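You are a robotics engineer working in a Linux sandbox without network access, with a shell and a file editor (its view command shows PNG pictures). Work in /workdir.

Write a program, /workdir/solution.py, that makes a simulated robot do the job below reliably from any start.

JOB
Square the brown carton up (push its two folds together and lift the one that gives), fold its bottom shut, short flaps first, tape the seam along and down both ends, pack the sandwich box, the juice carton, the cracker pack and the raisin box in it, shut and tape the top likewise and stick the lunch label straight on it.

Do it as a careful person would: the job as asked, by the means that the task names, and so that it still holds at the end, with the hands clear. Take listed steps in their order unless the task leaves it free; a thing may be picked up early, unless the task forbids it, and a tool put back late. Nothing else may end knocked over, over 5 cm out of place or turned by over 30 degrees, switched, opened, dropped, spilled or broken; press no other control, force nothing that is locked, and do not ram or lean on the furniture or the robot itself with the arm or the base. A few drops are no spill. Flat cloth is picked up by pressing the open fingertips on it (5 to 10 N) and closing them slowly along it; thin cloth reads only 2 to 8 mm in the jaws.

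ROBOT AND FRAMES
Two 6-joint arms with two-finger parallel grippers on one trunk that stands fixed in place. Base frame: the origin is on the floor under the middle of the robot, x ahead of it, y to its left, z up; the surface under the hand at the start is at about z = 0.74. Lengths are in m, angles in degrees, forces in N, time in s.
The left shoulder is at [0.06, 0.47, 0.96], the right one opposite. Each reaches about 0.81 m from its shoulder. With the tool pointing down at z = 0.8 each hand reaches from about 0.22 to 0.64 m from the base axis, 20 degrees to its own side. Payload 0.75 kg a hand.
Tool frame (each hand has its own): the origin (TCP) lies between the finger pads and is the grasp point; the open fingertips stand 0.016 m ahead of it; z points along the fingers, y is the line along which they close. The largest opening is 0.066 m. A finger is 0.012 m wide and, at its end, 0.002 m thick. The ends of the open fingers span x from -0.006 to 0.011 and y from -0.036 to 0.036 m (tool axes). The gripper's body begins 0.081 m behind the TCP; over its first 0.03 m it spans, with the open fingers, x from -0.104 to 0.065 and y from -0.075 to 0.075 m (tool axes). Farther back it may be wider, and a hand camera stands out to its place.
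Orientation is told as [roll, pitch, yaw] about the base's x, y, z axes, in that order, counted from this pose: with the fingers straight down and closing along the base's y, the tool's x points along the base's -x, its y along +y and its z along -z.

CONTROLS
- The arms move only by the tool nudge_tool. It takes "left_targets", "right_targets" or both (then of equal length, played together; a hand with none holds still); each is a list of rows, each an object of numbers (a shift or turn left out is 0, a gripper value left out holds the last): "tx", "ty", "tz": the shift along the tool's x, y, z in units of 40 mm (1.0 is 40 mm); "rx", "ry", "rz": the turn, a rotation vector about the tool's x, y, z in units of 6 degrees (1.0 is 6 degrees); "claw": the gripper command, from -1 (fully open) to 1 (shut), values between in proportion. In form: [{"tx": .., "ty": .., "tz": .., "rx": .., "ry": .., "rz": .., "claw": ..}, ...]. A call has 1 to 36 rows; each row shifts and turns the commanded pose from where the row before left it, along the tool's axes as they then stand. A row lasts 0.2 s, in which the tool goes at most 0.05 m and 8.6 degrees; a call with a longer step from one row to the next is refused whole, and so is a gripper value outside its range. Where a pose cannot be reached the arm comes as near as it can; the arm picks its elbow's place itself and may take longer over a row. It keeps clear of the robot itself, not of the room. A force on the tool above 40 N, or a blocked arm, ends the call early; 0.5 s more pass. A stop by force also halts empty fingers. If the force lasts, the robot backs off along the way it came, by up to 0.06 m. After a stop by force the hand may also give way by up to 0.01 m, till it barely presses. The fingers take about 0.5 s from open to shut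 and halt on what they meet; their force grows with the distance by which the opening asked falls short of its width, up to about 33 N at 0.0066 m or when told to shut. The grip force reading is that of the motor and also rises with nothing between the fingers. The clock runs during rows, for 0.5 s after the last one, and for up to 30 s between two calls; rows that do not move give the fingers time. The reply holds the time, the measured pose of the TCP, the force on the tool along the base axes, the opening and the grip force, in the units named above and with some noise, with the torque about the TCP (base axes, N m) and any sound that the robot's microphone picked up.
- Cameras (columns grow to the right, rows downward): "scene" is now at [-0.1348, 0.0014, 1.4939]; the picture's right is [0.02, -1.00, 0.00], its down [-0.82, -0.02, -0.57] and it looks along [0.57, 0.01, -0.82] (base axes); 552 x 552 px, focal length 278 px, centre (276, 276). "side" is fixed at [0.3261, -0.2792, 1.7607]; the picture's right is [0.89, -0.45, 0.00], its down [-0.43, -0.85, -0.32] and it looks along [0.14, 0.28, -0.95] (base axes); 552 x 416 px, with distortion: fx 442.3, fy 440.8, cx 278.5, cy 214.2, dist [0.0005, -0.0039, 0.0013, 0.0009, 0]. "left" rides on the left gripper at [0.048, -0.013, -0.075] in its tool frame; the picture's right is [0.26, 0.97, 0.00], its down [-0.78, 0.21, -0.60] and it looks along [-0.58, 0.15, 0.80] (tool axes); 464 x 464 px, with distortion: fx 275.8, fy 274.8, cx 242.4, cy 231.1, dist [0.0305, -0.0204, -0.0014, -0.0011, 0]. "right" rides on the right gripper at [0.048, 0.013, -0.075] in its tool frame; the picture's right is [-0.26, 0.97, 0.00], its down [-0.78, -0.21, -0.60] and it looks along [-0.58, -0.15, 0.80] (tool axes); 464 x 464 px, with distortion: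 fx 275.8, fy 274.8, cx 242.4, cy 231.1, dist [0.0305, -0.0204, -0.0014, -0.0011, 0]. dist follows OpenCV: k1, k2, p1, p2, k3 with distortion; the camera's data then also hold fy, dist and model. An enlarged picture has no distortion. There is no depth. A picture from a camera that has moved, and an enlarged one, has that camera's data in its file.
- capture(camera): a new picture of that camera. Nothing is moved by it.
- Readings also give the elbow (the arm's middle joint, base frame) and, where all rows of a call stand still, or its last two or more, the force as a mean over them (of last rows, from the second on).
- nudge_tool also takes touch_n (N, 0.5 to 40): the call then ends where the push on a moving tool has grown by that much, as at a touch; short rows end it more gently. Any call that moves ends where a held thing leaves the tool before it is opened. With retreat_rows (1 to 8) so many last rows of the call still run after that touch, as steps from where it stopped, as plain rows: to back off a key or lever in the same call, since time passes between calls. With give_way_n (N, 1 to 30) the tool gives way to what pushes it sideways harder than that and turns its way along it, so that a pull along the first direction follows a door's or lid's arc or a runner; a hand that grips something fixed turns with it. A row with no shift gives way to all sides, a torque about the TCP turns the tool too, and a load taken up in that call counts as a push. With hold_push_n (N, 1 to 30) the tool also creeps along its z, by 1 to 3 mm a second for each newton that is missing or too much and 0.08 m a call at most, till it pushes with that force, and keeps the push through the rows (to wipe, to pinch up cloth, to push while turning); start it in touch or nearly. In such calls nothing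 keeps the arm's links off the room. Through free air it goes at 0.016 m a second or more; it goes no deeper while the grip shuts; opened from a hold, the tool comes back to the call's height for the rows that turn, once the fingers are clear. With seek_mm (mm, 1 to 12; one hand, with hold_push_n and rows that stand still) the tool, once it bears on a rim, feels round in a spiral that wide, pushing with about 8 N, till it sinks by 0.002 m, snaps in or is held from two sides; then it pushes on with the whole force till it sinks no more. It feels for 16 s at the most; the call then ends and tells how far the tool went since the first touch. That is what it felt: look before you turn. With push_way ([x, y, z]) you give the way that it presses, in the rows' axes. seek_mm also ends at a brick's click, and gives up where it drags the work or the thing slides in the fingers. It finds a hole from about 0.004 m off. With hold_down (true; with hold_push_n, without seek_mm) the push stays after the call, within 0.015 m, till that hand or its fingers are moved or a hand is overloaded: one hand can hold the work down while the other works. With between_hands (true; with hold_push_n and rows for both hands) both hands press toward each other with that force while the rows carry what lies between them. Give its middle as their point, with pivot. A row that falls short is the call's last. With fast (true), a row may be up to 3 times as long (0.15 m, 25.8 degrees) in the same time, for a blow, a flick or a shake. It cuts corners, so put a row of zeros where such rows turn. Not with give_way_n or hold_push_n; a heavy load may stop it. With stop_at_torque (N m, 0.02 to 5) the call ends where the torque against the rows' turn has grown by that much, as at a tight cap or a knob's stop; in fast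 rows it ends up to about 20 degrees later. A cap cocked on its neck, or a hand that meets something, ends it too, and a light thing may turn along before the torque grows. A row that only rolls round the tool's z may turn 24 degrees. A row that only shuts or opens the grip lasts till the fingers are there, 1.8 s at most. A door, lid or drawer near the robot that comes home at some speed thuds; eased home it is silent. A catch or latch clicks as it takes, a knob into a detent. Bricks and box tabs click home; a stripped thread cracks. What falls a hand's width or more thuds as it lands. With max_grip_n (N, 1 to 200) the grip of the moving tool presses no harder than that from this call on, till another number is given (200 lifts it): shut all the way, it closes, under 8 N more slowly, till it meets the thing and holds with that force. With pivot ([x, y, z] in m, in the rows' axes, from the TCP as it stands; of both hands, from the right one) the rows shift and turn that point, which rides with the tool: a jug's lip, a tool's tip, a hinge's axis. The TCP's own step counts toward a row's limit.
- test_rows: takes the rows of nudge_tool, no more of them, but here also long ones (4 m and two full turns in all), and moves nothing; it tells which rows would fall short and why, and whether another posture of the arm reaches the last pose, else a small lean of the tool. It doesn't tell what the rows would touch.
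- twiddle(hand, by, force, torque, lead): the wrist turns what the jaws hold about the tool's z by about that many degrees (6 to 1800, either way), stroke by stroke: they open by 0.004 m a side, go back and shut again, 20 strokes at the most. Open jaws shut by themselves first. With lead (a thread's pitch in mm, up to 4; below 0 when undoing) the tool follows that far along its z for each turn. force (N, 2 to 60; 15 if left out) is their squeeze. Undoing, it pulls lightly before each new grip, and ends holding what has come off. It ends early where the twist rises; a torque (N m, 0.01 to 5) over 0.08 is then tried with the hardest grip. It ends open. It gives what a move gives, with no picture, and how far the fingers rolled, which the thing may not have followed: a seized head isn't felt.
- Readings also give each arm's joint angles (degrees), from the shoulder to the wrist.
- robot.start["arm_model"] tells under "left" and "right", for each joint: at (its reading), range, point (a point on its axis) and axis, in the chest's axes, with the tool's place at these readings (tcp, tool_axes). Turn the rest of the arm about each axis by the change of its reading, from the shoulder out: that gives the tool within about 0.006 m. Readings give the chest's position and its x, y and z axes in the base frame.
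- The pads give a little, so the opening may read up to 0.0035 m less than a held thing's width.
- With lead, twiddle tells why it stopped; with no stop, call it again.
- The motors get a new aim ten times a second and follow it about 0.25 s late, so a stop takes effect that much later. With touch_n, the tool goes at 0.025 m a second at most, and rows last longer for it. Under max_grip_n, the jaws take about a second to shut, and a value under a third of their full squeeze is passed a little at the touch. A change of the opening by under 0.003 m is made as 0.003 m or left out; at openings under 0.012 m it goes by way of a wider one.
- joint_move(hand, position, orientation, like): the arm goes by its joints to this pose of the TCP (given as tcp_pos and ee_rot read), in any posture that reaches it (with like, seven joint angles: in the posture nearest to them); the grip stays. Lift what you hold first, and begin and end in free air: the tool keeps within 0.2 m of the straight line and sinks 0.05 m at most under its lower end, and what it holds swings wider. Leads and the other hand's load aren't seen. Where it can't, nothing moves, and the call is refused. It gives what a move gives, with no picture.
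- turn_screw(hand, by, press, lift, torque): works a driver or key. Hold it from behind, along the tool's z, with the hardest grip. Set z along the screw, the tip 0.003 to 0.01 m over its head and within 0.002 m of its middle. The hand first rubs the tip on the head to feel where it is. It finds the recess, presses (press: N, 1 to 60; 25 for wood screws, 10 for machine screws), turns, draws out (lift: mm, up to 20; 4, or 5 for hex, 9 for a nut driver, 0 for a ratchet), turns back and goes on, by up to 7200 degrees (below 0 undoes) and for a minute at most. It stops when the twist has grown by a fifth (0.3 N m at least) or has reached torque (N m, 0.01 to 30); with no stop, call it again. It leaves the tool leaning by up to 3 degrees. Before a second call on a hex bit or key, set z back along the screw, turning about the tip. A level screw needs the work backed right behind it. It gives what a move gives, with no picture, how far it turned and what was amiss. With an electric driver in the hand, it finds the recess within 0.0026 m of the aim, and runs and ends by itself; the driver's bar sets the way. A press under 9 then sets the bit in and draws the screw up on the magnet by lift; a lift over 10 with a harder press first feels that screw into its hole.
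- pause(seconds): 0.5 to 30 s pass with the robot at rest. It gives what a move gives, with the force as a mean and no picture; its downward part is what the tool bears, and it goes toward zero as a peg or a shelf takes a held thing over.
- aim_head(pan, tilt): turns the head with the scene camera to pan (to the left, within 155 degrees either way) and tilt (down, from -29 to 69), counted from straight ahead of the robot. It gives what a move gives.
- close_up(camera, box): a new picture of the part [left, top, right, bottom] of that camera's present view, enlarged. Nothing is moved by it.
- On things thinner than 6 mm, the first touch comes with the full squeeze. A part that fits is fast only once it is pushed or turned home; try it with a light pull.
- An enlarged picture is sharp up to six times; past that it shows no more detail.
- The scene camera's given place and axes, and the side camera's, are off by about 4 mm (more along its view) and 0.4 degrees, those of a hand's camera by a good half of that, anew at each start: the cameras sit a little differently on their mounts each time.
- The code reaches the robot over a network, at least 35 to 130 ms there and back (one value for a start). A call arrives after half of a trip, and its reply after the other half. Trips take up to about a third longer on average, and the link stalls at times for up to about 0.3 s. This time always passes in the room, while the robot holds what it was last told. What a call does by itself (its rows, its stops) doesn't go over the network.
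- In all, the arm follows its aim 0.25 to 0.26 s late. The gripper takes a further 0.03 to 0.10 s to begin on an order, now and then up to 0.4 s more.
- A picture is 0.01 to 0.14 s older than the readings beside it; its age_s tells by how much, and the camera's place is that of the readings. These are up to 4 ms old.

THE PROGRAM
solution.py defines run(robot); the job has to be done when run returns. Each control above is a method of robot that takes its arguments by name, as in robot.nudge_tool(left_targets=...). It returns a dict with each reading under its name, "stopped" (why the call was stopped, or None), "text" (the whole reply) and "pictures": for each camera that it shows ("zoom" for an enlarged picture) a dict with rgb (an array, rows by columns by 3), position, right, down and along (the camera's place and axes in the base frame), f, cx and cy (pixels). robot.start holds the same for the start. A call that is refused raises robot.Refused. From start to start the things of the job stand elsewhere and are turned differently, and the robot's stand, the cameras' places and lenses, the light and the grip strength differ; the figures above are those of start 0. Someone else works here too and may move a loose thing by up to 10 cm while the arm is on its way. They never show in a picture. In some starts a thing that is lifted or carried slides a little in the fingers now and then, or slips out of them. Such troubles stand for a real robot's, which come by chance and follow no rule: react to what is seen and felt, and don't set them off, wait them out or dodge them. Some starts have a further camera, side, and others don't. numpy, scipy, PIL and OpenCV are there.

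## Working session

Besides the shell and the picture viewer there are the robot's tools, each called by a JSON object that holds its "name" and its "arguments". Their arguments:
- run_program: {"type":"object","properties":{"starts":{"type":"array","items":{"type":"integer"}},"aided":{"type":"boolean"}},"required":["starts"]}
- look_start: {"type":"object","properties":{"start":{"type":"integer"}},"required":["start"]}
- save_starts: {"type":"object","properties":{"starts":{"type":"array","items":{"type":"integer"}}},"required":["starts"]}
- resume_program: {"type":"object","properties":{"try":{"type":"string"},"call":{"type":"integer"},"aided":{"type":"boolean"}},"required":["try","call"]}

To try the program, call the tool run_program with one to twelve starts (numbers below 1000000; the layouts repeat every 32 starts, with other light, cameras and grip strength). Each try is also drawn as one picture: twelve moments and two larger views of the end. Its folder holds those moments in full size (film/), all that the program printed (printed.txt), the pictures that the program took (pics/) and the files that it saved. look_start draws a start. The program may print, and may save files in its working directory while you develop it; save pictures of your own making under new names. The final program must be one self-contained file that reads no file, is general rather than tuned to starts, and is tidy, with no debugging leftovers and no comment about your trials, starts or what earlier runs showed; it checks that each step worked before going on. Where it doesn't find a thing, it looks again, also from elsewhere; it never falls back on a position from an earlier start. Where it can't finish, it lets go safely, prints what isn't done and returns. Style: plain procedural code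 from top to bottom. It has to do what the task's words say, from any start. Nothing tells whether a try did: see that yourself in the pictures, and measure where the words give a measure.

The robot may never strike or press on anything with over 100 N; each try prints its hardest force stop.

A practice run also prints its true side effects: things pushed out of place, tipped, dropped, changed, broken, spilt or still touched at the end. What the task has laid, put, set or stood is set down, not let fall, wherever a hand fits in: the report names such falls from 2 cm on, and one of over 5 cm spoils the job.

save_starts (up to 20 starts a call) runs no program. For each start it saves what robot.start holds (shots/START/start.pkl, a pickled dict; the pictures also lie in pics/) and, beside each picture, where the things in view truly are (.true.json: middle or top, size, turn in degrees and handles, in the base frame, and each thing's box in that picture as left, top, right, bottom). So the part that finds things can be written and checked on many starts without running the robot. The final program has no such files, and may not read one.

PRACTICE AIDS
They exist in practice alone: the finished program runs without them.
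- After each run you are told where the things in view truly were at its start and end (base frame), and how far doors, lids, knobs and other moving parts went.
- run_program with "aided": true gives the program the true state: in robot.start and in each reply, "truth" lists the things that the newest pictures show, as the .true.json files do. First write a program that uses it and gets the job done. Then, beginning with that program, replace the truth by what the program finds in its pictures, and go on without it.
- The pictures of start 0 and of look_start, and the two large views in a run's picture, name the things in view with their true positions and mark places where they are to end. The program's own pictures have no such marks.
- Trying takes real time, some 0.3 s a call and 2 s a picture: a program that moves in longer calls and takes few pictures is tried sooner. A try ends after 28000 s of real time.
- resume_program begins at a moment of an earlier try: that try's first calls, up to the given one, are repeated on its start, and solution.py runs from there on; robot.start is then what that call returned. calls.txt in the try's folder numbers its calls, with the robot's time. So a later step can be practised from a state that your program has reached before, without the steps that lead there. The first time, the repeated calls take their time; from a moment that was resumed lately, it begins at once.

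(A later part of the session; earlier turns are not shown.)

View /workdir/v/lay.png

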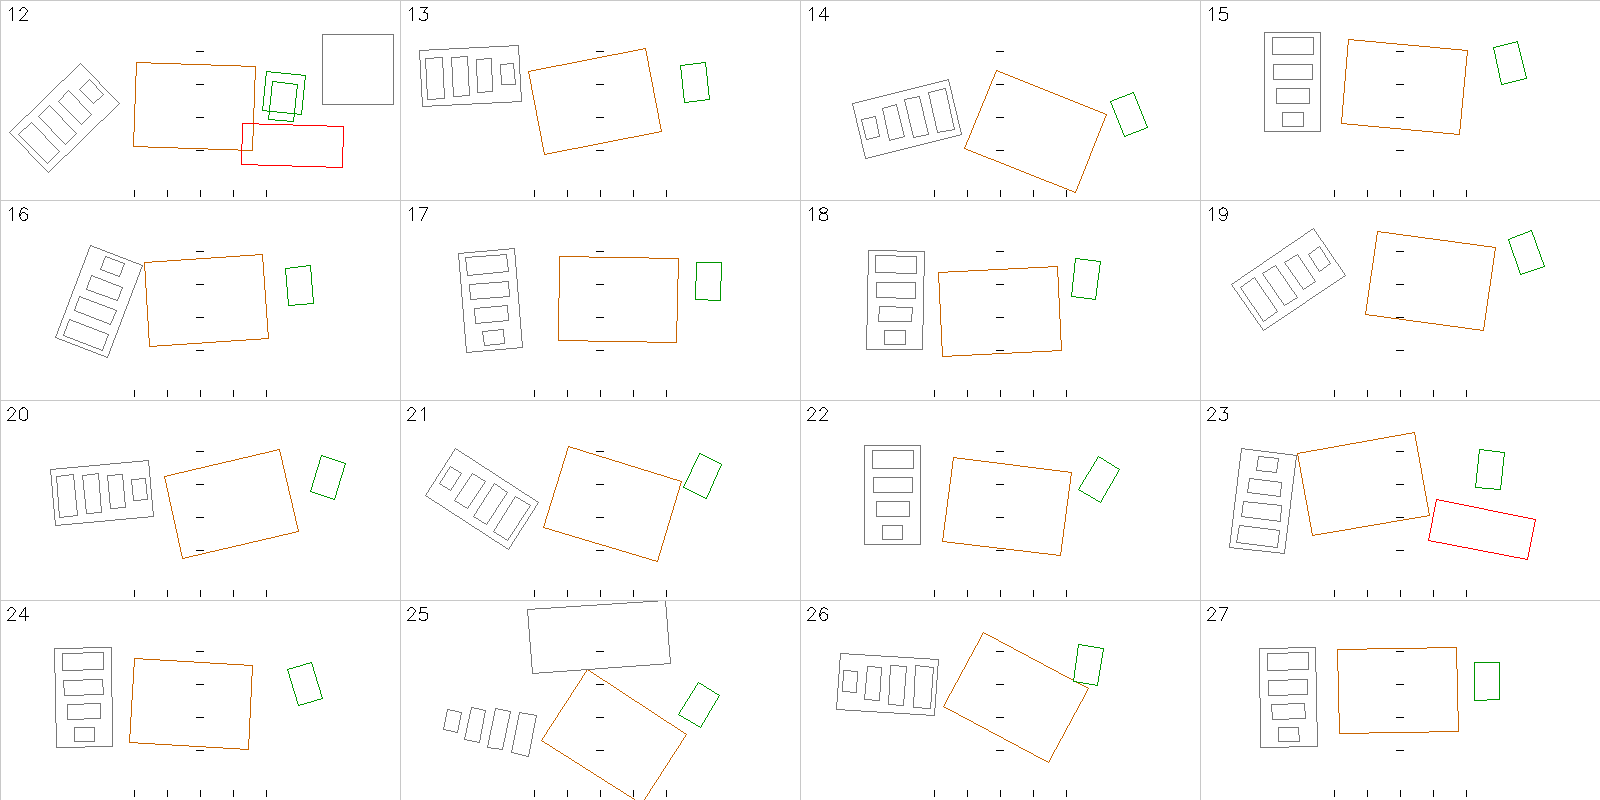

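View /workdir/runs/083_start23/pics/007_scene.png

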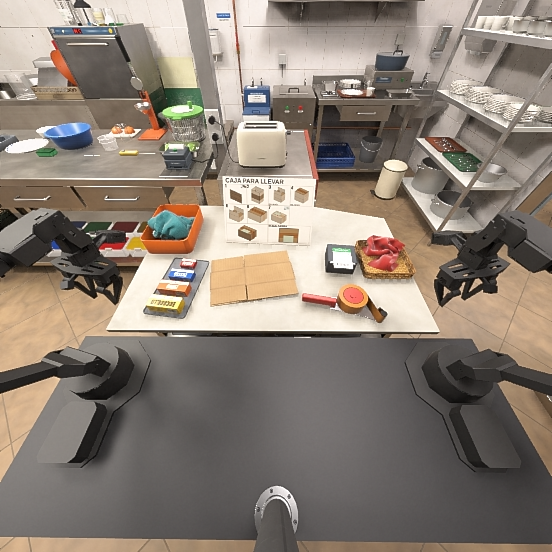

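```bash
cd /workdir && ls && wc -l src/*.py && cat src/45_square.py
```

```text
__pycache__
_e.py
ck
dev.py
dr.sh
dry.py
drylib.py
ed.py
exp.py
fin.py
lay.py
lg.sh
mk.sh
mont.py
nv.py
off.py
old
pics
pk.py
probe.py
raw.py
runs
sh.py
shots
sm.sh
solution.py
src
start0
t1.py
t10.py
t11.py
t12.py
t13.py
t14.py
t15.py
t2.py
t20.py
t3.py
t4.py
t5.py
t6.py
t7.py
t8.py
t9.py
v
vs.py
zz.sh
   530 src/00_base.py
   313 src/10_vision.py
   109 src/20_flat.py
   155 src/30_things.py
   182 src/40_carton.py
   284 src/45_square.py
   131 src/50_shut.py
   235 src/55_tape.py
   211 src/60_pack.py
    83 src/80_run.py
  2233 total


# ---------------------------------------------- squaring up and turning over

OUTER_TIP = vec(0.002, -0.033, 0.016)


def on_flat(hand, flat, across, azimuth, lean):
    """The open fingertips on the flat carton."""
    point, way = vec(-0.13, across, 0.01) if hand == "left" else vec(0.09, across, 0.013), flat[2] + 90 + azimuth
    return tip_at(placed(lying(flat, TABLE), point), axes(heading(way, lean), y=heading(way + 90)))


def drag_way(flat, goal, bulge):
    return [flat + (goal - flat) * t + np.r_[bulge, 0] * sind(180 * t) for t in np.linspace(0, 1, 9)]


def drag_flat(flat, goal):
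    def cost(bulge):
        way = drag_way(flat, goal, bulge)[1:-1]
        room = sum(crowding(ground, 0.025, ("carton", "gun handle")) + crowding(ground) / 30 for ground in (footprint(x, FLAT) for x in way))
        return room + lack(min(x[0] for x in way) - S["edge"], 0.05) + 2000 * bulge @ bulge

    places, ways = drag_way(flat, goal, best_place(cost, vec(0, 0), (0.015, 0.015))), {}
    for h in HANDS:
        holds = product((-0.02, 0, 0.02, 0.05), SIDE[h] * vec(50, 25, 0, 75), (12, 24, 36))
        hold = min(holds, key=lambda hold: strain(h, [on_flat(h, x, *hold) for x in places[::2]]) + hold[2])
        note("hold", h, hold, round(strain(h, [on_flat(h, x, *hold) for x in places[::2]])))
        ways[h] = [on_flat(h, x, *hold) for x in places]
        approach(h, [shifted(ways[h][0], 0.06 * Z)] + ways[h], grip=0.066)
    move(*[shifted(way[0], 0.012 * Z) for way in ways.values()])
    confirm_carton()
    move(*[way[0] for way in ways.values()], speed=0.04, push={h: -6 * Z for h in HANDS}, least=3)
    st()
    move(*ways.values(), speed=0.05)
    move(*[shifted(way[-1], 0.07 * Z) for way in ways.values()], push={h: 0 * Z for h in HANDS})


def leaning(lean):
    return axes(vec(sind(lean), 0.15, -cosd(lean)), x=-Y)


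def slid(angle, slide):
    """How far the bottom wall has been pushed to the right when the short walls are at this angle."""
    return np.interp(angle, slide[1:], (0, slide[0]))


def at_left_fold(flat, slide, angle, gap=0.0):
    point = vec(-0.18 + slid(angle, slide) - gap, 0, np.interp(angle, (14, 32, 60), (0.002, 0.007, 0.012)))
    return compose(lying(flat, TABLE), tip_at(point, leaning(np.interp(angle, (15, 50, 88), (20, 22, 43)))))


def at_right_fold(flat, slide, angle, gap=0.0, lean=-24):
    point = vec(0.03 + slid(angle, slide) + SHORT * cosd(angle) + gap, 0, np.interp(angle, (14, 40), (0.002, CARD)) + SHORT * sind(angle))
    return compose(lying(flat, TABLE), (point - leaning(lean) @ OUTER_TIP, leaning(lean)))


def squaring_ways(flat, slide, first=2):
    angles = np.linspace(first, 88, 4)
    return {"left": [at_left_fold(flat, slide, first, 0.015)] + [at_left_fold(flat, slide, a) for a in angles],
            "right": [at_right_fold(flat, slide, first, 0.015)] + [at_right_fold(flat, slide, a) for a in angles]
            + [at_right_fold(flat, slide, a, lean=-18) for a in (110, 134)]}


def moved_along(x, by):
    return x[:3] + np.r_[by * heading(x[2])[:2], 0]


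def squaring_cost(x):
    flat, slide = x[:3], (x[3], 32, 80)
    room = 2 * crowding(footprint(flat, FLAT), 0.03)
    support = 10 * lack(placed(lying(flat, TABLE), np.array([(-0.18, -0.05, 0), (0.18, -0.05, 0)]))[:, 0].min() - S["edge"], 0.005)
    tube = lying(moved_along(flat, x[3] - SHORT / 2), ON_SIDE)
    clamps = {h: [compose(tube, clamping(h, FIRST_ROLL, gap)) for gap in (0, 0.02)] for h in HANDS}
    return room + support + strains(squaring_ways(flat, slide)) + strains(clamps) + 10 * lack(0.14 - x[3], 0)


def feel_table(hand, pose):
    """Touch the table under this pose with a fingertip; returns how much higher it lies than thought."""
    down = (TABLE - placed(pose, S["point"][hand])[2]) * Z
    go(hand, shifted(pose, down + 0.008 * Z), speed=0.04)
    check_free(hand, 0.006)
    free = force_on(hand)[2]
    for height in (0.002, 0, -0.002):
        go(hand, shifted(pose, down + height * Z), speed=0.02)
        if force_on(hand)[2] > free + 12:
            break
    higher = placed(pose_of(hand), S["point"][hand])[2] - TABLE
    note("table", round(1000 * higher, 1), force_on(hand))
    return np.clip(higher + 0.0005, -0.003, 0.006) * Z


def push_folds(flat, first, distance):
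    """Push the folds together till the right one rises, lift it, and bend the walls on till they stay square."""
    slide, u = (distance, max(first, 32), max(first + 10, 80)), heading(flat[2])
    S["point"]["right"] = OUTER_TIP
    ways = squaring_ways(flat, slide, first)
    for h, way in ways.items():
        approach(h, [shifted(way[0], 0.08 * Z)] + way, grip=0 if h == "left" else 0.066)
    move(*[shifted(way[0], 0.018 * Z) for way in ways.values()], speed=0.08)
    confirm_carton()
    lift = {h: feel_table(h, way[0]) if h == "left" or first < 5 else 0 * Z for h, way in ways.items()}
    reach = max((way[0][0] - shoulder(h))[0] * norm((way[0][0] - shoulder(h))[:2]) for h, way in ways.items())
    firm = min(20, 3.2 / reach)  # a farther arm gives way more

    def left(angle, gap=0.0):
        return shifted(at_left_fold(flat, slide, angle, gap), lift["left"])

    def right(angle, gap=0.0, lean=-24):
        return shifted(at_right_fold(flat, slide, angle, gap, lean), lift["right"])

    move(left(first, 0.015), right(first, 0.015), speed=0.05)
    move(left(first), right(first), speed=0.03)
    st()
    for angles, squeeze, press, options in (((2,), firm, 0, dict(least=8, rest=3)), ((6, 14), firm, 0, dict(speed=0.03, rest=2)),
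                                            ((20, 26, 32), 6, 3, dict(speed=0.06)), ((42, 52, 62, 72, 80, 88), 2, 4, dict(speed=0.06))):
        angles = [a for a in angles if a >= first]
        if angles:
            move([left(a) for a in angles], [right(a) for a in angles], push={"left": squeeze * u, "right": -squeeze * u - press * Z}, **options)
            watch(angles[-1])
    go("right", right(88, lean=-18), push=-1.5 * u - 9 * Z, least=3)
    go("left", shifted(left(88, 0.02), 0.01 * Z), push=0 * Z)
    step("left", 0.15 * Z - 0.05 * u)
    note_carton("on its side", moved_along(flat, distance - SHORT / 2))
    park("left")
    arc = [right(a, lean=-18) for a in np.linspace(88, 134, 7)]
    go("right", arc[1:], push=-u - 5 * Z, speed=0.07)
    call("pause", seconds=20)
    watch("over")
    go("right", arc[-2::-1], push=-4 * Z, speed=0.07)
    step("right", 0.02 * Z, push=0 * Z)
    S["point"]["right"] = 0.016 * Z
    step("right", 0.06 * Z + 0.08 * u)


def square_up():
    see_carton("on its side")
    if abs(S["skew"]) < 7:
        return True
    if S["skew"] > 82:
        note_carton("on its side", find_flat_carton()[0], 88)
    x, angle = S["carton"], 90 - S["skew"]
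    if angle > 2:
        flat, first = moved_along(x, SHORT / 2 * (1 - cosd(angle))), min(angle, 75)

        def cost(slide):
            ground = footprint(moved_along(flat, slide - SHORT / 2), (END, TIP))
            return slide + 4 * crowding(ground) + strains(squaring_ways(flat, (slide, first, first + 10), first))

        return push_folds(flat, first, min(np.arange(0, 0.13, 0.01), key=cost))
    look_for_gun()
    here = min((np.r_[x, slide] for slide in np.arange(0.13, 0, -0.01)), key=lambda place: squaring_cost(place) + 10 * abs(place[3] - 0.12))
    note("here", here, squaring_cost(here))
    there = best_place(squaring_cost, vec(max(0.39, S["edge"] + 0.08), 0.02, -90, 0.12), (0.02, 0.02, 6, 0.02))
    apart = norm((here - there)[:3] * (1, 1, 0.003))
    if apart > 0.06 or (apart > 0.012 and squaring_cost(here) > squaring_cost(there) + 1 + 10 * S["done"].count("drag")):
        drag_flat(x, there[:3])
        S["done"].append("drag")
        note_carton("on its side", there, 88)
    else:
        push_folds(x, 2, here[3])


# Half the distance between the clamped walls, the place held on them, the height of the origin while it rolls,
# and how far the hands lean back at first.
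FIRST_ROLL, SECOND_ROLL = (END, vec(0, -0.012, 0.038), TABLE + 0.165, 45), (FLANK, vec(0, -0.02, 0.02), TABLE + 0.183, 25)


def clamping(hand, roll, gap=0.0):
    """The open fingertips on a wall, in axes whose x runs from the left hand to the right one."""
    s, up = -SIDE[hand], rx(roll[3]) @ Z
    return tip_at(roll[1] - s * (roll[0] + gap) * X, axes(s * cosd(9) * X - sind(9) * up, x=-up))


def clamp_ways(frames, roll):
    """The hands' ways as they close in on the carton, take it through these frames and draw back."""
    gaps = [0.015] + [0] * len(frames) + [0.02]
    return {h: [compose(frame, clamping(h, roll, gap)) for frame, gap in zip(frames[:1] + frames + frames[-1:], gaps)] for h in HANDS}


def rolled(start, end, roll):
    """The frames of a carton that is lifted, has its near side turned up and is set down."""
    frames = [start]
    for t in np.linspace(0, 1, 7):
        p, R = blend(start, end, t)
        frames.append((vec(p[0], p[1], roll[2]), R @ rx(-90 * t)))
    return frames + [(end[0] - 0.004 * Z, end[1] @ rx(-90))]


def carry_carton(frames, roll):
    ways, a, b = clamp_ways(frames, roll), frames[0][1][:, 0], frames[-1][1][:, 0]
    for h in HANDS:
        approach(h, [shifted(ways[h][0], 0.1 * Z + 0.01 * SIDE[h] * a)] + ways[h], grip=0.066)
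    move(*[way[0] for way in ways.values()])
    confirm_carton()
    move(*[way[1] for way in ways.values()], speed=0.04)
    move(*[way[1] for way in ways.values()], push={"left": 10 * a, "right": -10 * a}, least=3)
    watch("clamped")
    move(*[way[2:-2] for way in ways.values()], speed=0.08, push={"left": 10 * b, "right": -10 * b})
    watch("rolled")
    move(*[way[-2] for way in ways.values()], speed=0.05)
    watch("set down")
    move(*[way[-1] for way in ways.values()], push={h: 0 * Z for h in HANDS}, speed=0.06)
    move(*[shifted(ways[h][-1], 0.13 * Z + 0.02 * SIDE[h] * b) for h in HANDS])


def stand_bottom_up():
    if see_carton("on its side", "bottom up") == "bottom up":
        return True
    if abs(S["skew"]) > 12:
        square_up()
        return False
    start = lying(moved_along(S["carton"], FIRST_ROLL[1][2] * sind(S["skew"])), ON_SIDE)

    def cost(x):
        carton = lying(x, ON_FLAPS)
        return cramped(x, 0.08) + strains(clamp_ways(rolled(start, carton, FIRST_ROLL), FIRST_ROLL)) + creasing_cost(carton, 140)

    goal = best_place(cost, vec(max(0.365, S["edge"] + 0.085), -0.01, -90), (0.02, 0.02, 6))
    carry_carton(rolled(start, lying(goal, ON_FLAPS), FIRST_ROLL), FIRST_ROLL)
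    note_carton("bottom up", goal)


LEFT_FLAP = tip_at(vec(0, 0.077, 0.0925), axes(-cosd(30) * Z - sind(30) * X, x=-X))
NEAR_FLAP = [tip_at(vec(0.01, -0.077, 0.096), axes(-cosd(lean) * Z - sind(lean) * X, x=X)) for lean in (11, 24)]


def righting_way(x, goal):
    """The left hand's way as it takes the carton by a long flap from lying on its end to standing upright."""
    corners, way = slab(vec(-END, -FLANK, -LID), 2 * END * X, 2 * FLANK * Y, (LID + TIP) * Z), []
    for t in np.linspace(0, 1, 9):
        p, R = blend(compose(lying(x, ON_END), TOWARD_ROBOT), lying(goal + (0, 0, 180), ON_BOTTOM), t)
        way.append(compose((vec(p[0], p[1], TABLE - (corners @ R[2]).min() + 0.012 * abs(sind(180 * t)) ** 0.5), R), LEFT_FLAP))
    return [compose(way[0], (-0.06 * Z, np.eye(3)))] + way


def packing_place():
    return vec(max(0.36, S["edge"] + 0.085), 0, -105)


def lay_on_end():
    if see_carton("bottom up", "on its end") == "on its end":
        return True
    start = lying((*S["carton"][:2], wrap(S["carton"][2] + 20, 180) - 110), ON_FLAPS)

    def cost(x):
        ways = clamp_ways(rolled(start, lying(x - (0, 0, 90), ON_END), SECOND_ROLL), SECOND_ROLL)
        return cramped(x - (0.03, 0, 0), 0.06) + strains(ways) + strain("left", righting_way(x, packing_place())[:5])

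    goal = best_place(cost, vec(max(0.425, S["edge"] + 0.11), 0, -10), (0.02, 0.02, 6))
    carry_carton(rolled(start, lying(goal - (0, 0, 90), ON_END), SECOND_ROLL), SECOND_ROLL)
    note_carton("on its end", goal)


def stand_upright():
    if see_carton("on its end", "upright") == "upright":
        return True
    x = S["carton"]

    def cost(goal):
        carton = lying(goal, ON_BOTTOM)
        mark("carton", carton, (-END, -FLANK, 0), (END, FLANK, TIP))
        packing = sum(strain("left", stowing_way(lying(goal + (0, 0, 180), ON_BOTTOM), name)[::2])
                      + min(easiest_grasp(name, S["at"][name])[0], 25) for name in PACKS)
        return cramped(goal, 0.07) + strain("left", righting_way(x, goal)) + packing + creasing_cost(carton, 130)

    goal = best_place(cost, packing_place(), (0.02, 0.02, 6))
    note_carton("on its end", x, S["skew"], S["flaps"])
    way = righting_way(x, goal)
    approach("left", way, grip=0.05)
    pinch_flap("left", way[1])
    go("left", way[2:], speed=0.08, spin=25)
    watch("righted")
    note_carton("upright", goal)
    jaws("left", 0.03)
    step("left", 0.07 * Z)


def pinch_flap(hand, grasp):
    go(hand, compose(grasp, (-0.045 * Z, np.eye(3))))
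    confirm_carton()
    go(hand, grasp, speed=0.07)
    jaws(hand, 0, 4)
    note("flap", width_of(hand))
```

```bash
cd /workdir && cat src/00_base.py
```

```text
"""Square up, tape, pack, shut and label a lunch carton with two arms."""
from contextlib import suppress
from itertools import product

import cv2
import numpy as np
from scipy.ndimage import map_coordinates
from scipy.spatial.transform import Rotation

X, Y, Z = np.eye(3)
TABLE = 0.74
HANDS = ("left", "right")
SIDE = {"left": -1, "right": 1}
S = {}  # what the program knows: readings, commands, calibration


class Trouble(Exception):
    """A step cannot be done."""


# ---------------------------------------------------------------- geometry

def sind(a):
    return np.sin(np.radians(a))


def cosd(a):
    return np.cos(np.radians(a))


def atand(y, x):
    return np.degrees(np.arctan2(y, x))


def wrap(a, period=360):
    return (a + period / 2) % period - period / 2


def norm(v):
    return float(np.linalg.norm(v))


def unit(v):
    return np.asarray(v, float) / norm(v)


def vec(*v):
    return np.array(v, float)


def rx(a):
    c, s = cosd(a), sind(a)
    return np.array([[1, 0, 0], [0, c, -s], [0, s, c]])


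def ry(a):
    c, s = cosd(a), sind(a)
    return np.array([[c, 0, s], [0, 1, 0], [-s, 0, c]])


def rz(a):
    c, s = cosd(a), sind(a)
    return np.array([[c, -s, 0], [s, c, 0], [0, 0, 1]])


def turn(vector):
    return Rotation.from_rotvec(vector, degrees=True).as_matrix()


def rotvec(R):
    return Rotation.from_matrix(R).as_rotvec(degrees=True)


def heading(azimuth, tilt=90):
    """A direction at this azimuth, tilted this far from straight down."""
    return vec(cosd(azimuth) * sind(tilt), sind(azimuth) * sind(tilt), -cosd(tilt))


def axes(z, x=None, y=None):
    """Tool axes with the fingers along z, and x or y as near as can be to the given one."""
    z = unit(z)
    if y is not None:
        x = np.cross(y, z)
    x = unit(x - z * np.dot(x, z))
    return np.column_stack([x, np.cross(z, x), z])


def tip_at(point, R):
    """The tool pose that has the fingertips at this point."""
    return point - 0.016 * R[:, 2], R


def blend(a, b, t):
    return a[0] + (b[0] - a[0]) * t, a[1] @ turn(rotvec(a[1].T @ b[1]) * t)


def compose(a, b):
    return a[0] + a[1] @ b[0], a[1] @ b[1]


def inverse(a):
    return -a[1].T @ a[0], a[1].T


def shifted(pose, by):
    return pose[0] + by, pose[1]


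# -------------------------------------------------------------- kinematics

DOWN = np.diag([-1.0, 1.0, -1.0])
Q_LOW = vec(-175, -104, 2, -175, -105, -175)
Q_HIGH = vec(175, 70, 178, 175, 126, 175)
UPPER_ARM = vec(0.05955, 0, 0.3)
FOREARM, HAND = 0.3, 0.1997
SAG = vec(0, 0.11, 0.09, 0.5, 0.2, 0.5)  # degrees per N m of the arm's own weight
GIVE = vec(0.76, 0.22, 0.24, 0.65, 0.2, 5.5)  # degrees per N m from outside
FRICTION = vec(0.08, 0.66, 0.4, 0.14, 0.18, 0.12)  # degrees by which a moving joint trails


def shoulder(hand):
    return vec(0.06, -0.47 * SIDE[hand], 0.96)


def bearing(hand, point):
    d = point - shoulder(hand)
    return atand(d[1], d[0])


def links(hand, q):
    """The joints' axes and places, and the tool's pose."""
    s = SIDE[hand]
    waist = rz(s * q[0])
    upper = waist @ ry(q[1])
    fore = upper @ ry(q[2])
    fork = fore @ rz(s * q[3])
    R = fork @ ry(q[4]) @ rz(s * q[5])
    top = shoulder(hand)
    elbow = top + upper @ UPPER_ARM
    wrist = elbow + FOREARM * fore[:, 2]
    axis = np.array([s * Z, waist[:, 1], waist[:, 1], s * fore[:, 2], fork[:, 1], s * R[:, 2]])
    return axis, np.array([top, top, elbow, wrist, wrist, wrist]), (wrist + HAND * R[:, 2], R)


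def forward(hand, q):
    return links(hand, q)[2]


def arm_angles(hand, wrist):
    """The first three joint angles that put the wrist here, or as near as the arm reaches."""
    d, upper = wrist - shoulder(hand), norm(UPPER_ARM)
    c = np.clip((d @ d - upper ** 2 - FOREARM ** 2) / (2 * upper * FOREARM), -1, 1)
    bend, crook = np.degrees(np.arccos(c)), atand(UPPER_ARM[0], UPPER_ARM[2])
    lift = atand(np.hypot(d[0], d[1]), d[2]) - atand(FOREARM * sind(bend), upper + FOREARM * c) - crook
    return vec(SIDE[hand] * atand(d[1], d[0]), lift, bend + crook)


def postures(hand, pose, margin=0.0):
    """The sets of joint angles that reach this pose."""
    s, wrist = SIDE[hand], pose[0] - HAND * pose[1][:, 2]
    if norm(wrist - shoulder(hand)) > norm(UPPER_ARM) + FOREARM:
        return []
    arm = arm_angles(hand, wrist)
    M = (rz(s * arm[0]) @ ry(arm[1] + arm[2])).T @ pose[1]
    pitch = np.degrees(np.arccos(np.clip(M[2, 2], -1, 1)))
    both = [vec(*arm, s * atand(f * M[1, 2], f * M[0, 2]), f * pitch, s * atand(f * M[2, 1], -f * M[2, 0])) for f in (1, -1)]
    return [q for q in both if np.all(q > Q_LOW + margin) and np.all(q < Q_HIGH - margin)]


def nearest_posture(hand, pose, like):
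    found = postures(hand, pose)
    if not found:
        raise Trouble(f"the {hand} hand cannot reach {np.round(pose[0], 3)}")
    return min(found, key=lambda q: np.abs(q - like).sum())


def ease(hand, poses, pitch=1):
    """The posture from which the arm best follows these poses, and how many degrees it has to spare.

    A wrist that is pitched to the same side as `pitch` is preferred.
    """
    best = (None, -90)
    for first in postures(hand, poses[0]):
        way = [first]
        for pose in poses[1:]:
            way += sorted(postures(hand, pose), key=lambda q: np.abs(q - way[-1]).sum())[:1]
        if len(way) == len(poses):
            way = np.array(way)
            jump = np.abs(np.diff(way, axis=0)).max(initial=0)
            spare = min((way - Q_LOW).min(), (Q_HIGH - way).min(), np.abs(way[:, 4]).min() - 10, way[:, 2].min() - 20, 70 - jump)
            spare = min(spare, 25 if first[4] * pitch > 0 else 18) - np.abs(way[:, [3, 5]]).mean() / 20
            best = max(best, (first, spare), key=lambda b: b[1])
    return best


def droop(hand, q):
    """How far the joints give way under the arm's weight and its load."""
    axis, at, (p, R) = links(hand, q)
    top, elbow, wrist = at[1], at[2], at[3]
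    masses = [(1, 0.8, top + 0.75 * (elbow - top)), (2, 1.11, elbow + 0.49 * (wrist - elbow)),
              (4, 0.53, wrist + 0.058 * R[:, 2]), (5, 0.59, wrist + R @ vec(-0.024, 0, 0.112))]
    torque = np.zeros(6)
    for last, mass, centre in masses:
        torque[:last + 1] += (np.cross(centre - at, -9.81 * mass * Z) * axis).sum(1)[:last + 1]
    mass, centre = S["load"][hand]
    outside = np.cross(p + R @ centre - at, -9.81 * mass * Z) - np.cross(p + R @ S["point"][hand] - at, S["push"][hand])
    return SAG * torque + GIVE * (outside * axis).sum(1)


# ------------------------------------------------------------------ motion

def call(name, **arguments):
    try:
        reply = getattr(S["robot"], name)(**arguments)
    except S["robot"].Refused as refusal:
        raise stop(str(refusal))
    if "left_tcp_pos" in reply:
        S["reading"] = reply
    return reply


def read_joints(hand):
    return np.delete(S["reading"][hand + "_joint angles"], 2)


def read_pose(hand):
    r = S["reading"]
    return np.array(r[hand + "_tcp_pos"]), Rotation.from_euler("xyz", r[hand + "_ee_rot"], degrees=True).as_matrix() @ DOWN


def corrected(hand, q, pose, offset):
    """A pose as read, put right by the offsets of the joints."""
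    return compose(compose(forward(hand, q + offset), inverse(forward(hand, q))), pose)


def pose_of(hand):
    """Where the tool truly is."""
    return corrected(hand, read_joints(hand), read_pose(hand), S["offset"][hand])


def aim_of(hand):
    """Where the tool was last meant to be."""
    return forward(hand, S["aim"][hand])


def width_of(hand):
    return S["reading"][hand + "_gripper_width"]


def force_on(hand):
    return np.array(S["reading"][hand + "_ft_force"])


def begin(robot):
    S.clear()
    S.update(robot=robot, reading=robot.start, aim={}, sent={}, lean={}, load={}, push={}, point={}, order={}, lost={},
             offset={}, mount={}, head=np.zeros(6), things={}, at={}, held={}, holding=None, without={}, done=[], doubts=[])
    for hand in HANDS:
        S["offset"][hand], S["mount"][hand] = np.zeros(6), np.zeros(6)
        S["load"][hand], S["point"][hand] = (0.0, np.zeros(3)), 0.016 * Z
        take_stock(hand)


def take_stock(hand):
    """Start afresh from where the arm has come to rest."""
    S["aim"][hand] = read_joints(hand) + S["offset"][hand]
    S["sent"][hand], S["lean"][hand], S["push"][hand] = read_pose(hand), np.zeros(6), np.zeros(3)
    S["order"][hand], S["lost"][hand] = read_joints(hand), True


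def command_for(hand, q):
    """The joint command that brings the arm truly to q, against sag and friction."""
    order = q - S["offset"][hand] - droop(hand, q)
    S["lean"][hand] = np.clip(S["lean"][hand] + (order - S["order"][hand]) / 0.15, -1, 1)
    S["aim"][hand], S["order"][hand] = q, order
    return np.clip(order + FRICTION * S["lean"][hand], Q_LOW + 0.2, Q_HIGH - 0.2)


def swing(hand, q):
    """Go by the joints; this also tells the arm its command anew after a stop."""
    order = command_for(hand, q)
    p, R = forward(hand, order)
    angles = Rotation.from_matrix(R @ DOWN).as_euler("xyz", degrees=True)
    reply = call("joint_move", hand=hand, position=p.tolist(), orientation=angles.tolist(),
                 like=np.insert(order, 2, 0).tolist())
    S["sent"][hand], S["lost"][hand] = (p, R), False
    if reply["stopped"]:
        raise stop(reply["stopped"])


def stop(why):
    for hand in HANDS:
        take_stock(hand)
        if "left the tool" in why:
            let_go(hand)
    return Trouble(f"a move was cut short ({why.split(';')[0]})")


def wake(hand):
    if S["lost"][hand]:
        with suppress(Trouble):
            swing(hand, S["aim"][hand])


def row_count(a, b, speed, spin):
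    return int(np.ceil(max(norm(b[0] - a[0]) / speed, norm(rotvec(a[1].T @ b[1])) / spin) / 0.2 - 1e-6))


def move(left=None, right=None, speed=0.12, spin=32, rest=0, grip=None, push=None, least=1, **options):
    """Take one hand or both through these poses on straight lines, pushing with the given forces."""
    ways = {h: [w] if isinstance(w, tuple) else list(w) for h, w in zip(HANDS, (left, right)) if w is not None}
    for h in ways:
        wake(h)
    steps = {h: [] for h in ways}
    last = {h: aim_of(h) for h in ways}
    for goals in zip(*ways.values()):
        n = max([least] + [row_count(last[h], g, speed, spin) for h, g in zip(ways, goals)])
        for h, g in zip(ways, goals):
            steps[h] += [blend(last[h], g, (k + 1) / n) for k in range(n)]
            last[h] = g
    joints, orders = {}, {}
    for h in ways:
        joints[h] = [S["aim"][h]]
        for pose in steps[h]:
            joints[h].append(nearest_posture(h, pose, joints[h][-1]))
    for h in ways:
        orders[h] = []
        pushes = np.linspace(S["push"][h], (push or {}).get(h, S["push"][h]), len(joints[h]))
        for q, S["push"][h] in zip(joints[h][1:], pushes[1:]):
            orders[h].append(forward(h, command_for(h, q)))
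        orders[h] += orders[h][-1:] * rest
    play(orders, grip or {}, options)


def play(orders, grip, options):
    lines = {h: [S["sent"][h]] for h in orders}
    for goals in zip(*orders.values()):
        n = max([1] + [row_count(lines[h][-1], g, 0.24, 42) for h, g in zip(orders, goals)])
        for h, g in zip(orders, goals):
            lines[h] += [blend(lines[h][-1], g, (k + 1) / n) for k in range(n)]
    total = len(next(iter(lines.values()))) - 1
    for first in range(0, total, 36):
        parts = {h: line[first:first + 37] for h, line in lines.items()}
        targets = {h + "_targets": [as_row(a, b, grip.get(h)) for a, b in zip(part, part[1:])] for h, part in parts.items()}
        reply = call("nudge_tool", **targets, **options)
        if reply["stopped"] or "out of reach" in reply["text"]:
            raise stop(reply["stopped"] or "out of reach")
        for h, part in parts.items():
            S["sent"][h] = part[-1]


def as_row(a, b, opening):
    units = np.r_[a[1].T @ (b[0] - a[0]) / 0.04, rotvec(a[1].T @ b[1]) / 6]
    row = dict(zip(("tx", "ty", "tz", "rx", "ry", "rz"), units.tolist()))
    if opening is not None:
        row["claw"] = float(np.clip(1 - 2 * opening / 0.066, -1, 1))
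    return row


def go(hand, way, grip=None, push=None, **options):
    move(**{hand: way}, grip=None if grip is None else {hand: grip}, push=None if push is None else {hand: push}, **options)


def step(hand, by, **options):
    go(hand, shifted(aim_of(hand), by), **options)


def check_free(hand, limit):
    """Make sure that nothing has held this hand up on its way down."""
    if (pose_of(hand)[0] - aim_of(hand)[0])[2] > limit:
        raise Trouble(f"the {hand} hand has met something")


def jaws(hand, opening, rows=3, **options):
    """Open or shut the fingers to this width; returns the width they have come to."""
    reply = call("nudge_tool", **{hand + "_targets": [as_row(S["sent"][hand], S["sent"][hand], opening)] * rows}, **options)
    if reply["stopped"]:
        raise stop(reply["stopped"])
    return width_of(hand)


# ------------------------------------------------------ ways through free air

CORNERS = np.array([[i, j, k] for i in (0, 1) for j in (0, 1) for k in (0, 1)], float)
GRIPPER = np.vstack([np.linspace(a, b, 4) * (1, s, 1) for s in (-1, 1) for a, b in (
    ((0, 0, 16), (20, 20, -50)), ((0, 36, 16), (20, 55, -50)), ((0, 36, 16), (-20, 55, -50)), ((20, 76, -74), (20, 10, -74)),
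    ((-20, 76, -74), (-20, 10, -74)), ((20, 76, -98), (-20, 76, -98)), ((65, 24, -70), (65, 24, -90)),
    ((-50, 22, -110), (-104, 22, -96)), ((-113, 22, -120), (-60, 22, -137)), ((35, 35, -110), (35, 35, -205)),
    ((-35, 35, -110), (-35, 35, -205)))]) / 1000
HAND_BOXES = np.array([((0, 0, -30), (20, 50, 46)), ((0, 0, -86), (20, 76, 12)), ((-24, 0, -103), (89, 24, 34)), ((0, 0, -155), (35, 35, 50))]) / 1000
FURNITURE = [((vec(0, 0, TABLE - 1), np.eye(3)), vec(2, 2, 1))]
DECK = vec(0.19, 0, 0.835)  # the front edge of the robot's deck
BODY = [((vec(*middle), np.eye(3)), vec(*half)) for middle, half in (  # the robot's deck, its mast and the feet of its arms
    (DECK - (1, 0, 1), (1, 2, 1)), ((-0.2, 0, 1.2), (0.08, 0.06, 0.4)),
    ((0.06, -0.47, 0.83), (0.11, 0.09, 0.085)), ((0.06, 0.47, 0.83), (0.11, 0.09, 0.085)))]
HOME = {h: vec(0.22, -0.42 * SIDE[h], 1.24) for h in HANDS}  # a place for the wrist that is clear of everything


def placed(pose, points):
    return pose[0] + points @ pose[1].T


def lattice(low, high, spacing=0.03):
    """Points all over a box."""
    lines = [np.unique(np.linspace(a, b, int((b - a) / spacing) + 2)) for a, b in zip(low, high)]
    return np.stack(np.meshgrid(*lines), -1).reshape(-1, 3)


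def footprint(x, half):
    """Points all over a rectangle, deep enough in the table to tell how far it overlaps a thing."""
    return placed((vec(x[0], x[1], TABLE - 0.1), rz(x[2])), lattice((-half[0], -half[1], 0), (*half, 0), 0.014))


def mark(name, pose, low, high):
    """Note a box that the arms have to keep clear of, in the axes of this pose; it reaches down to the floor."""
    low = (*low[:2], -TABLE)
    S["things"][name] = (compose(pose, (np.add(low, high) / 2, np.eye(3))), np.subtract(high, low) / 2)


def take_up(hand, name, points, load=(0.0, np.zeros(3))):
    """Note that this hand holds a thing that takes up these points in the tool's axes."""
    S["holding"], S["held"], S["load"][hand], S["taken at"] = name, {hand: points}, load, aim_of(hand)
    S["things"].pop(name, None)


def let_go(hand):
    S["holding"], S["held"], S["load"][hand] = None, {}, (0.0, np.zeros(3))


def gap_to(points, boxes):
    """The least distance of the points from these boxes, each given by its pose and half sides."""
    middles, turns, halves = (np.array(part) for part in zip(*[(p, R, half) for (p, R), half in boxes]))
    out = np.abs((points - middles[:, None]) @ turns) - halves[:, None]
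    return (np.linalg.norm(np.maximum(out, 0), axis=2) + np.minimum(out.max(2), 0)).min()


def arm_boxes(hand):
    _, at, (p, R) = links(hand, S["aim"][hand])
    forearm = ((at[2] + at[3]) / 2, axes(at[3] - at[2], x=Z)), vec(0.035, 0.035, 0.17)
    return [((p + R @ middle, R), half) for middle, half in HAND_BOXES] + [forearm]


def obstacles(hand):
    """The boxes that this hand keeps clear of: the room, the robot's body and its other arm."""
    return FURNITURE + BODY + list(S["things"].values()) + arm_boxes(HANDS[hand == "left"])


def clearance(hand, q, boxes):
    _, at, pose = links(hand, q)
    forearm = np.linspace(at[2], at[3], 5) - 0.035 * Z
    return gap_to(np.vstack([placed(pose, GRIPPER), placed(pose, S["held"].get(hand, GRIPPER[:1])), forearm]), boxes)


def wrist_of(hand, q):
    return links(hand, q)[1][3]


def leg(hand, a, b):
    """Postures on the way from a to b, the wrist on a straight line and its joints turning evenly."""
    first, last = wrist_of(hand, a), wrist_of(hand, b)
    count = int(max(np.abs(b - a).max() / 7, norm(last - first) / 0.035)) + 1
    return [np.r_[arm_angles(hand, first + (last - first) * t), (a + (b - a) * t)[3:]] for t in np.arange(1, count + 1) / count]


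def route(hand, start, end):
    """The shortest chain of legs that keeps clear of the things, by way of raised postures where needed."""
    stops, boxes = [start, end], obstacles(hand)
    for q in (start, end):
        out = [wrist_of(hand, q) - shoulder(hand) + up * Z for up in (0.06, 0.12, 0.2)]
        wrists = [shoulder(hand) + d * min(1, 0.53 / norm(d)) for d in out] + [HOME[hand]]
        stops += [np.r_[arm_angles(hand, w), q[3:]] for w in wrists]
    gaps = [clearance(hand, q, boxes) for q in stops]
    queue, done = [(0, 0, [])], set()
    while True:
        queue.sort(key=lambda entry: entry[0])
        cost, at, legs = queue.pop(0)
        if at == 1:
            return legs
        if at in done:
            continue
        done.add(at)
        for to in set(range(len(stops))) - done:
            way = leg(hand, stops[at], stops[to])
            need = min(0.03, gaps[at] - 0.003 if at == 0 else 1, gaps[to] - 0.003 if to == 1 else 1)
            short = max(0, need - min(clearance(hand, q, boxes) for q in way))
            queue.append((cost + len(way) + 2 + 10000 * short, to, legs + way))


def travel(hand, end, grip=None):
    """Go through free air to this posture; the wrist passes its stretched posture only at home, by its joints."""
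    wake(hand)
    S["push"][hand] = np.zeros(3)
    if S["aim"][hand][4] * end[4] < 0:
        before, after = (np.r_[arm_angles(hand, HOME[hand]), 0, s * 22 * np.sign(end[4]), end[5]] for s in (-1, 1))
        travel(hand, before, grip)
        swing(hand, after)
    play({hand: [forward(hand, command_for(hand, q)) for q in route(hand, S["aim"][hand], end)]}, {hand: grip}, {})


def approach(hand, poses, grip=None):
    """Travel to the first of these poses, in the posture from which the arm best follows the rest."""
    q = ease(hand, poses, S["aim"][hand][4])[0]
    if q is None:
        raise Trouble(f"the {hand} hand cannot reach {np.round(poses[-1][0], 3)}")
    travel(hand, q, grip)


def park(*hands):
    for hand in hands:
        home = np.r_[arm_angles(hand, HOME[hand]), 0, 100, 0]
        if np.abs(S["aim"][hand] - home).max() > 5:
            travel(hand, home)


def lack(room, wanted):
    """A penalty for having less room than wanted; it grows steeply where hardly any is left."""
    return (max(0.0, wanted - room) ** 2 + 100 * max(0.0, 0.3 * wanted - room) ** 2) * 1e4


def crowding(points, wanted=0.02, but=("carton",)):
    """A penalty for points that come near the things, but for those named."""
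    return lack(gap_to(points, [box for name, box in S["things"].items() if name not in but]), wanted)


def strain(hand, poses, but=("carton",)):
    """A penalty for poses at the limits of the arm, or with little room round the hand."""
    stretch = max(norm(p - HAND * R[:, 2] - shoulder(hand)) for p, R in poses)
    points = np.vstack([placed(pose, GRIPPER) for pose in poses])
    room = crowding(points, 0.02, but) + lack(gap_to(points, BODY), 0.02)
    return lack(0.575 - stretch, 0.05) + lack(ease(hand, poses)[1] / 1000, 0.005) + room
```

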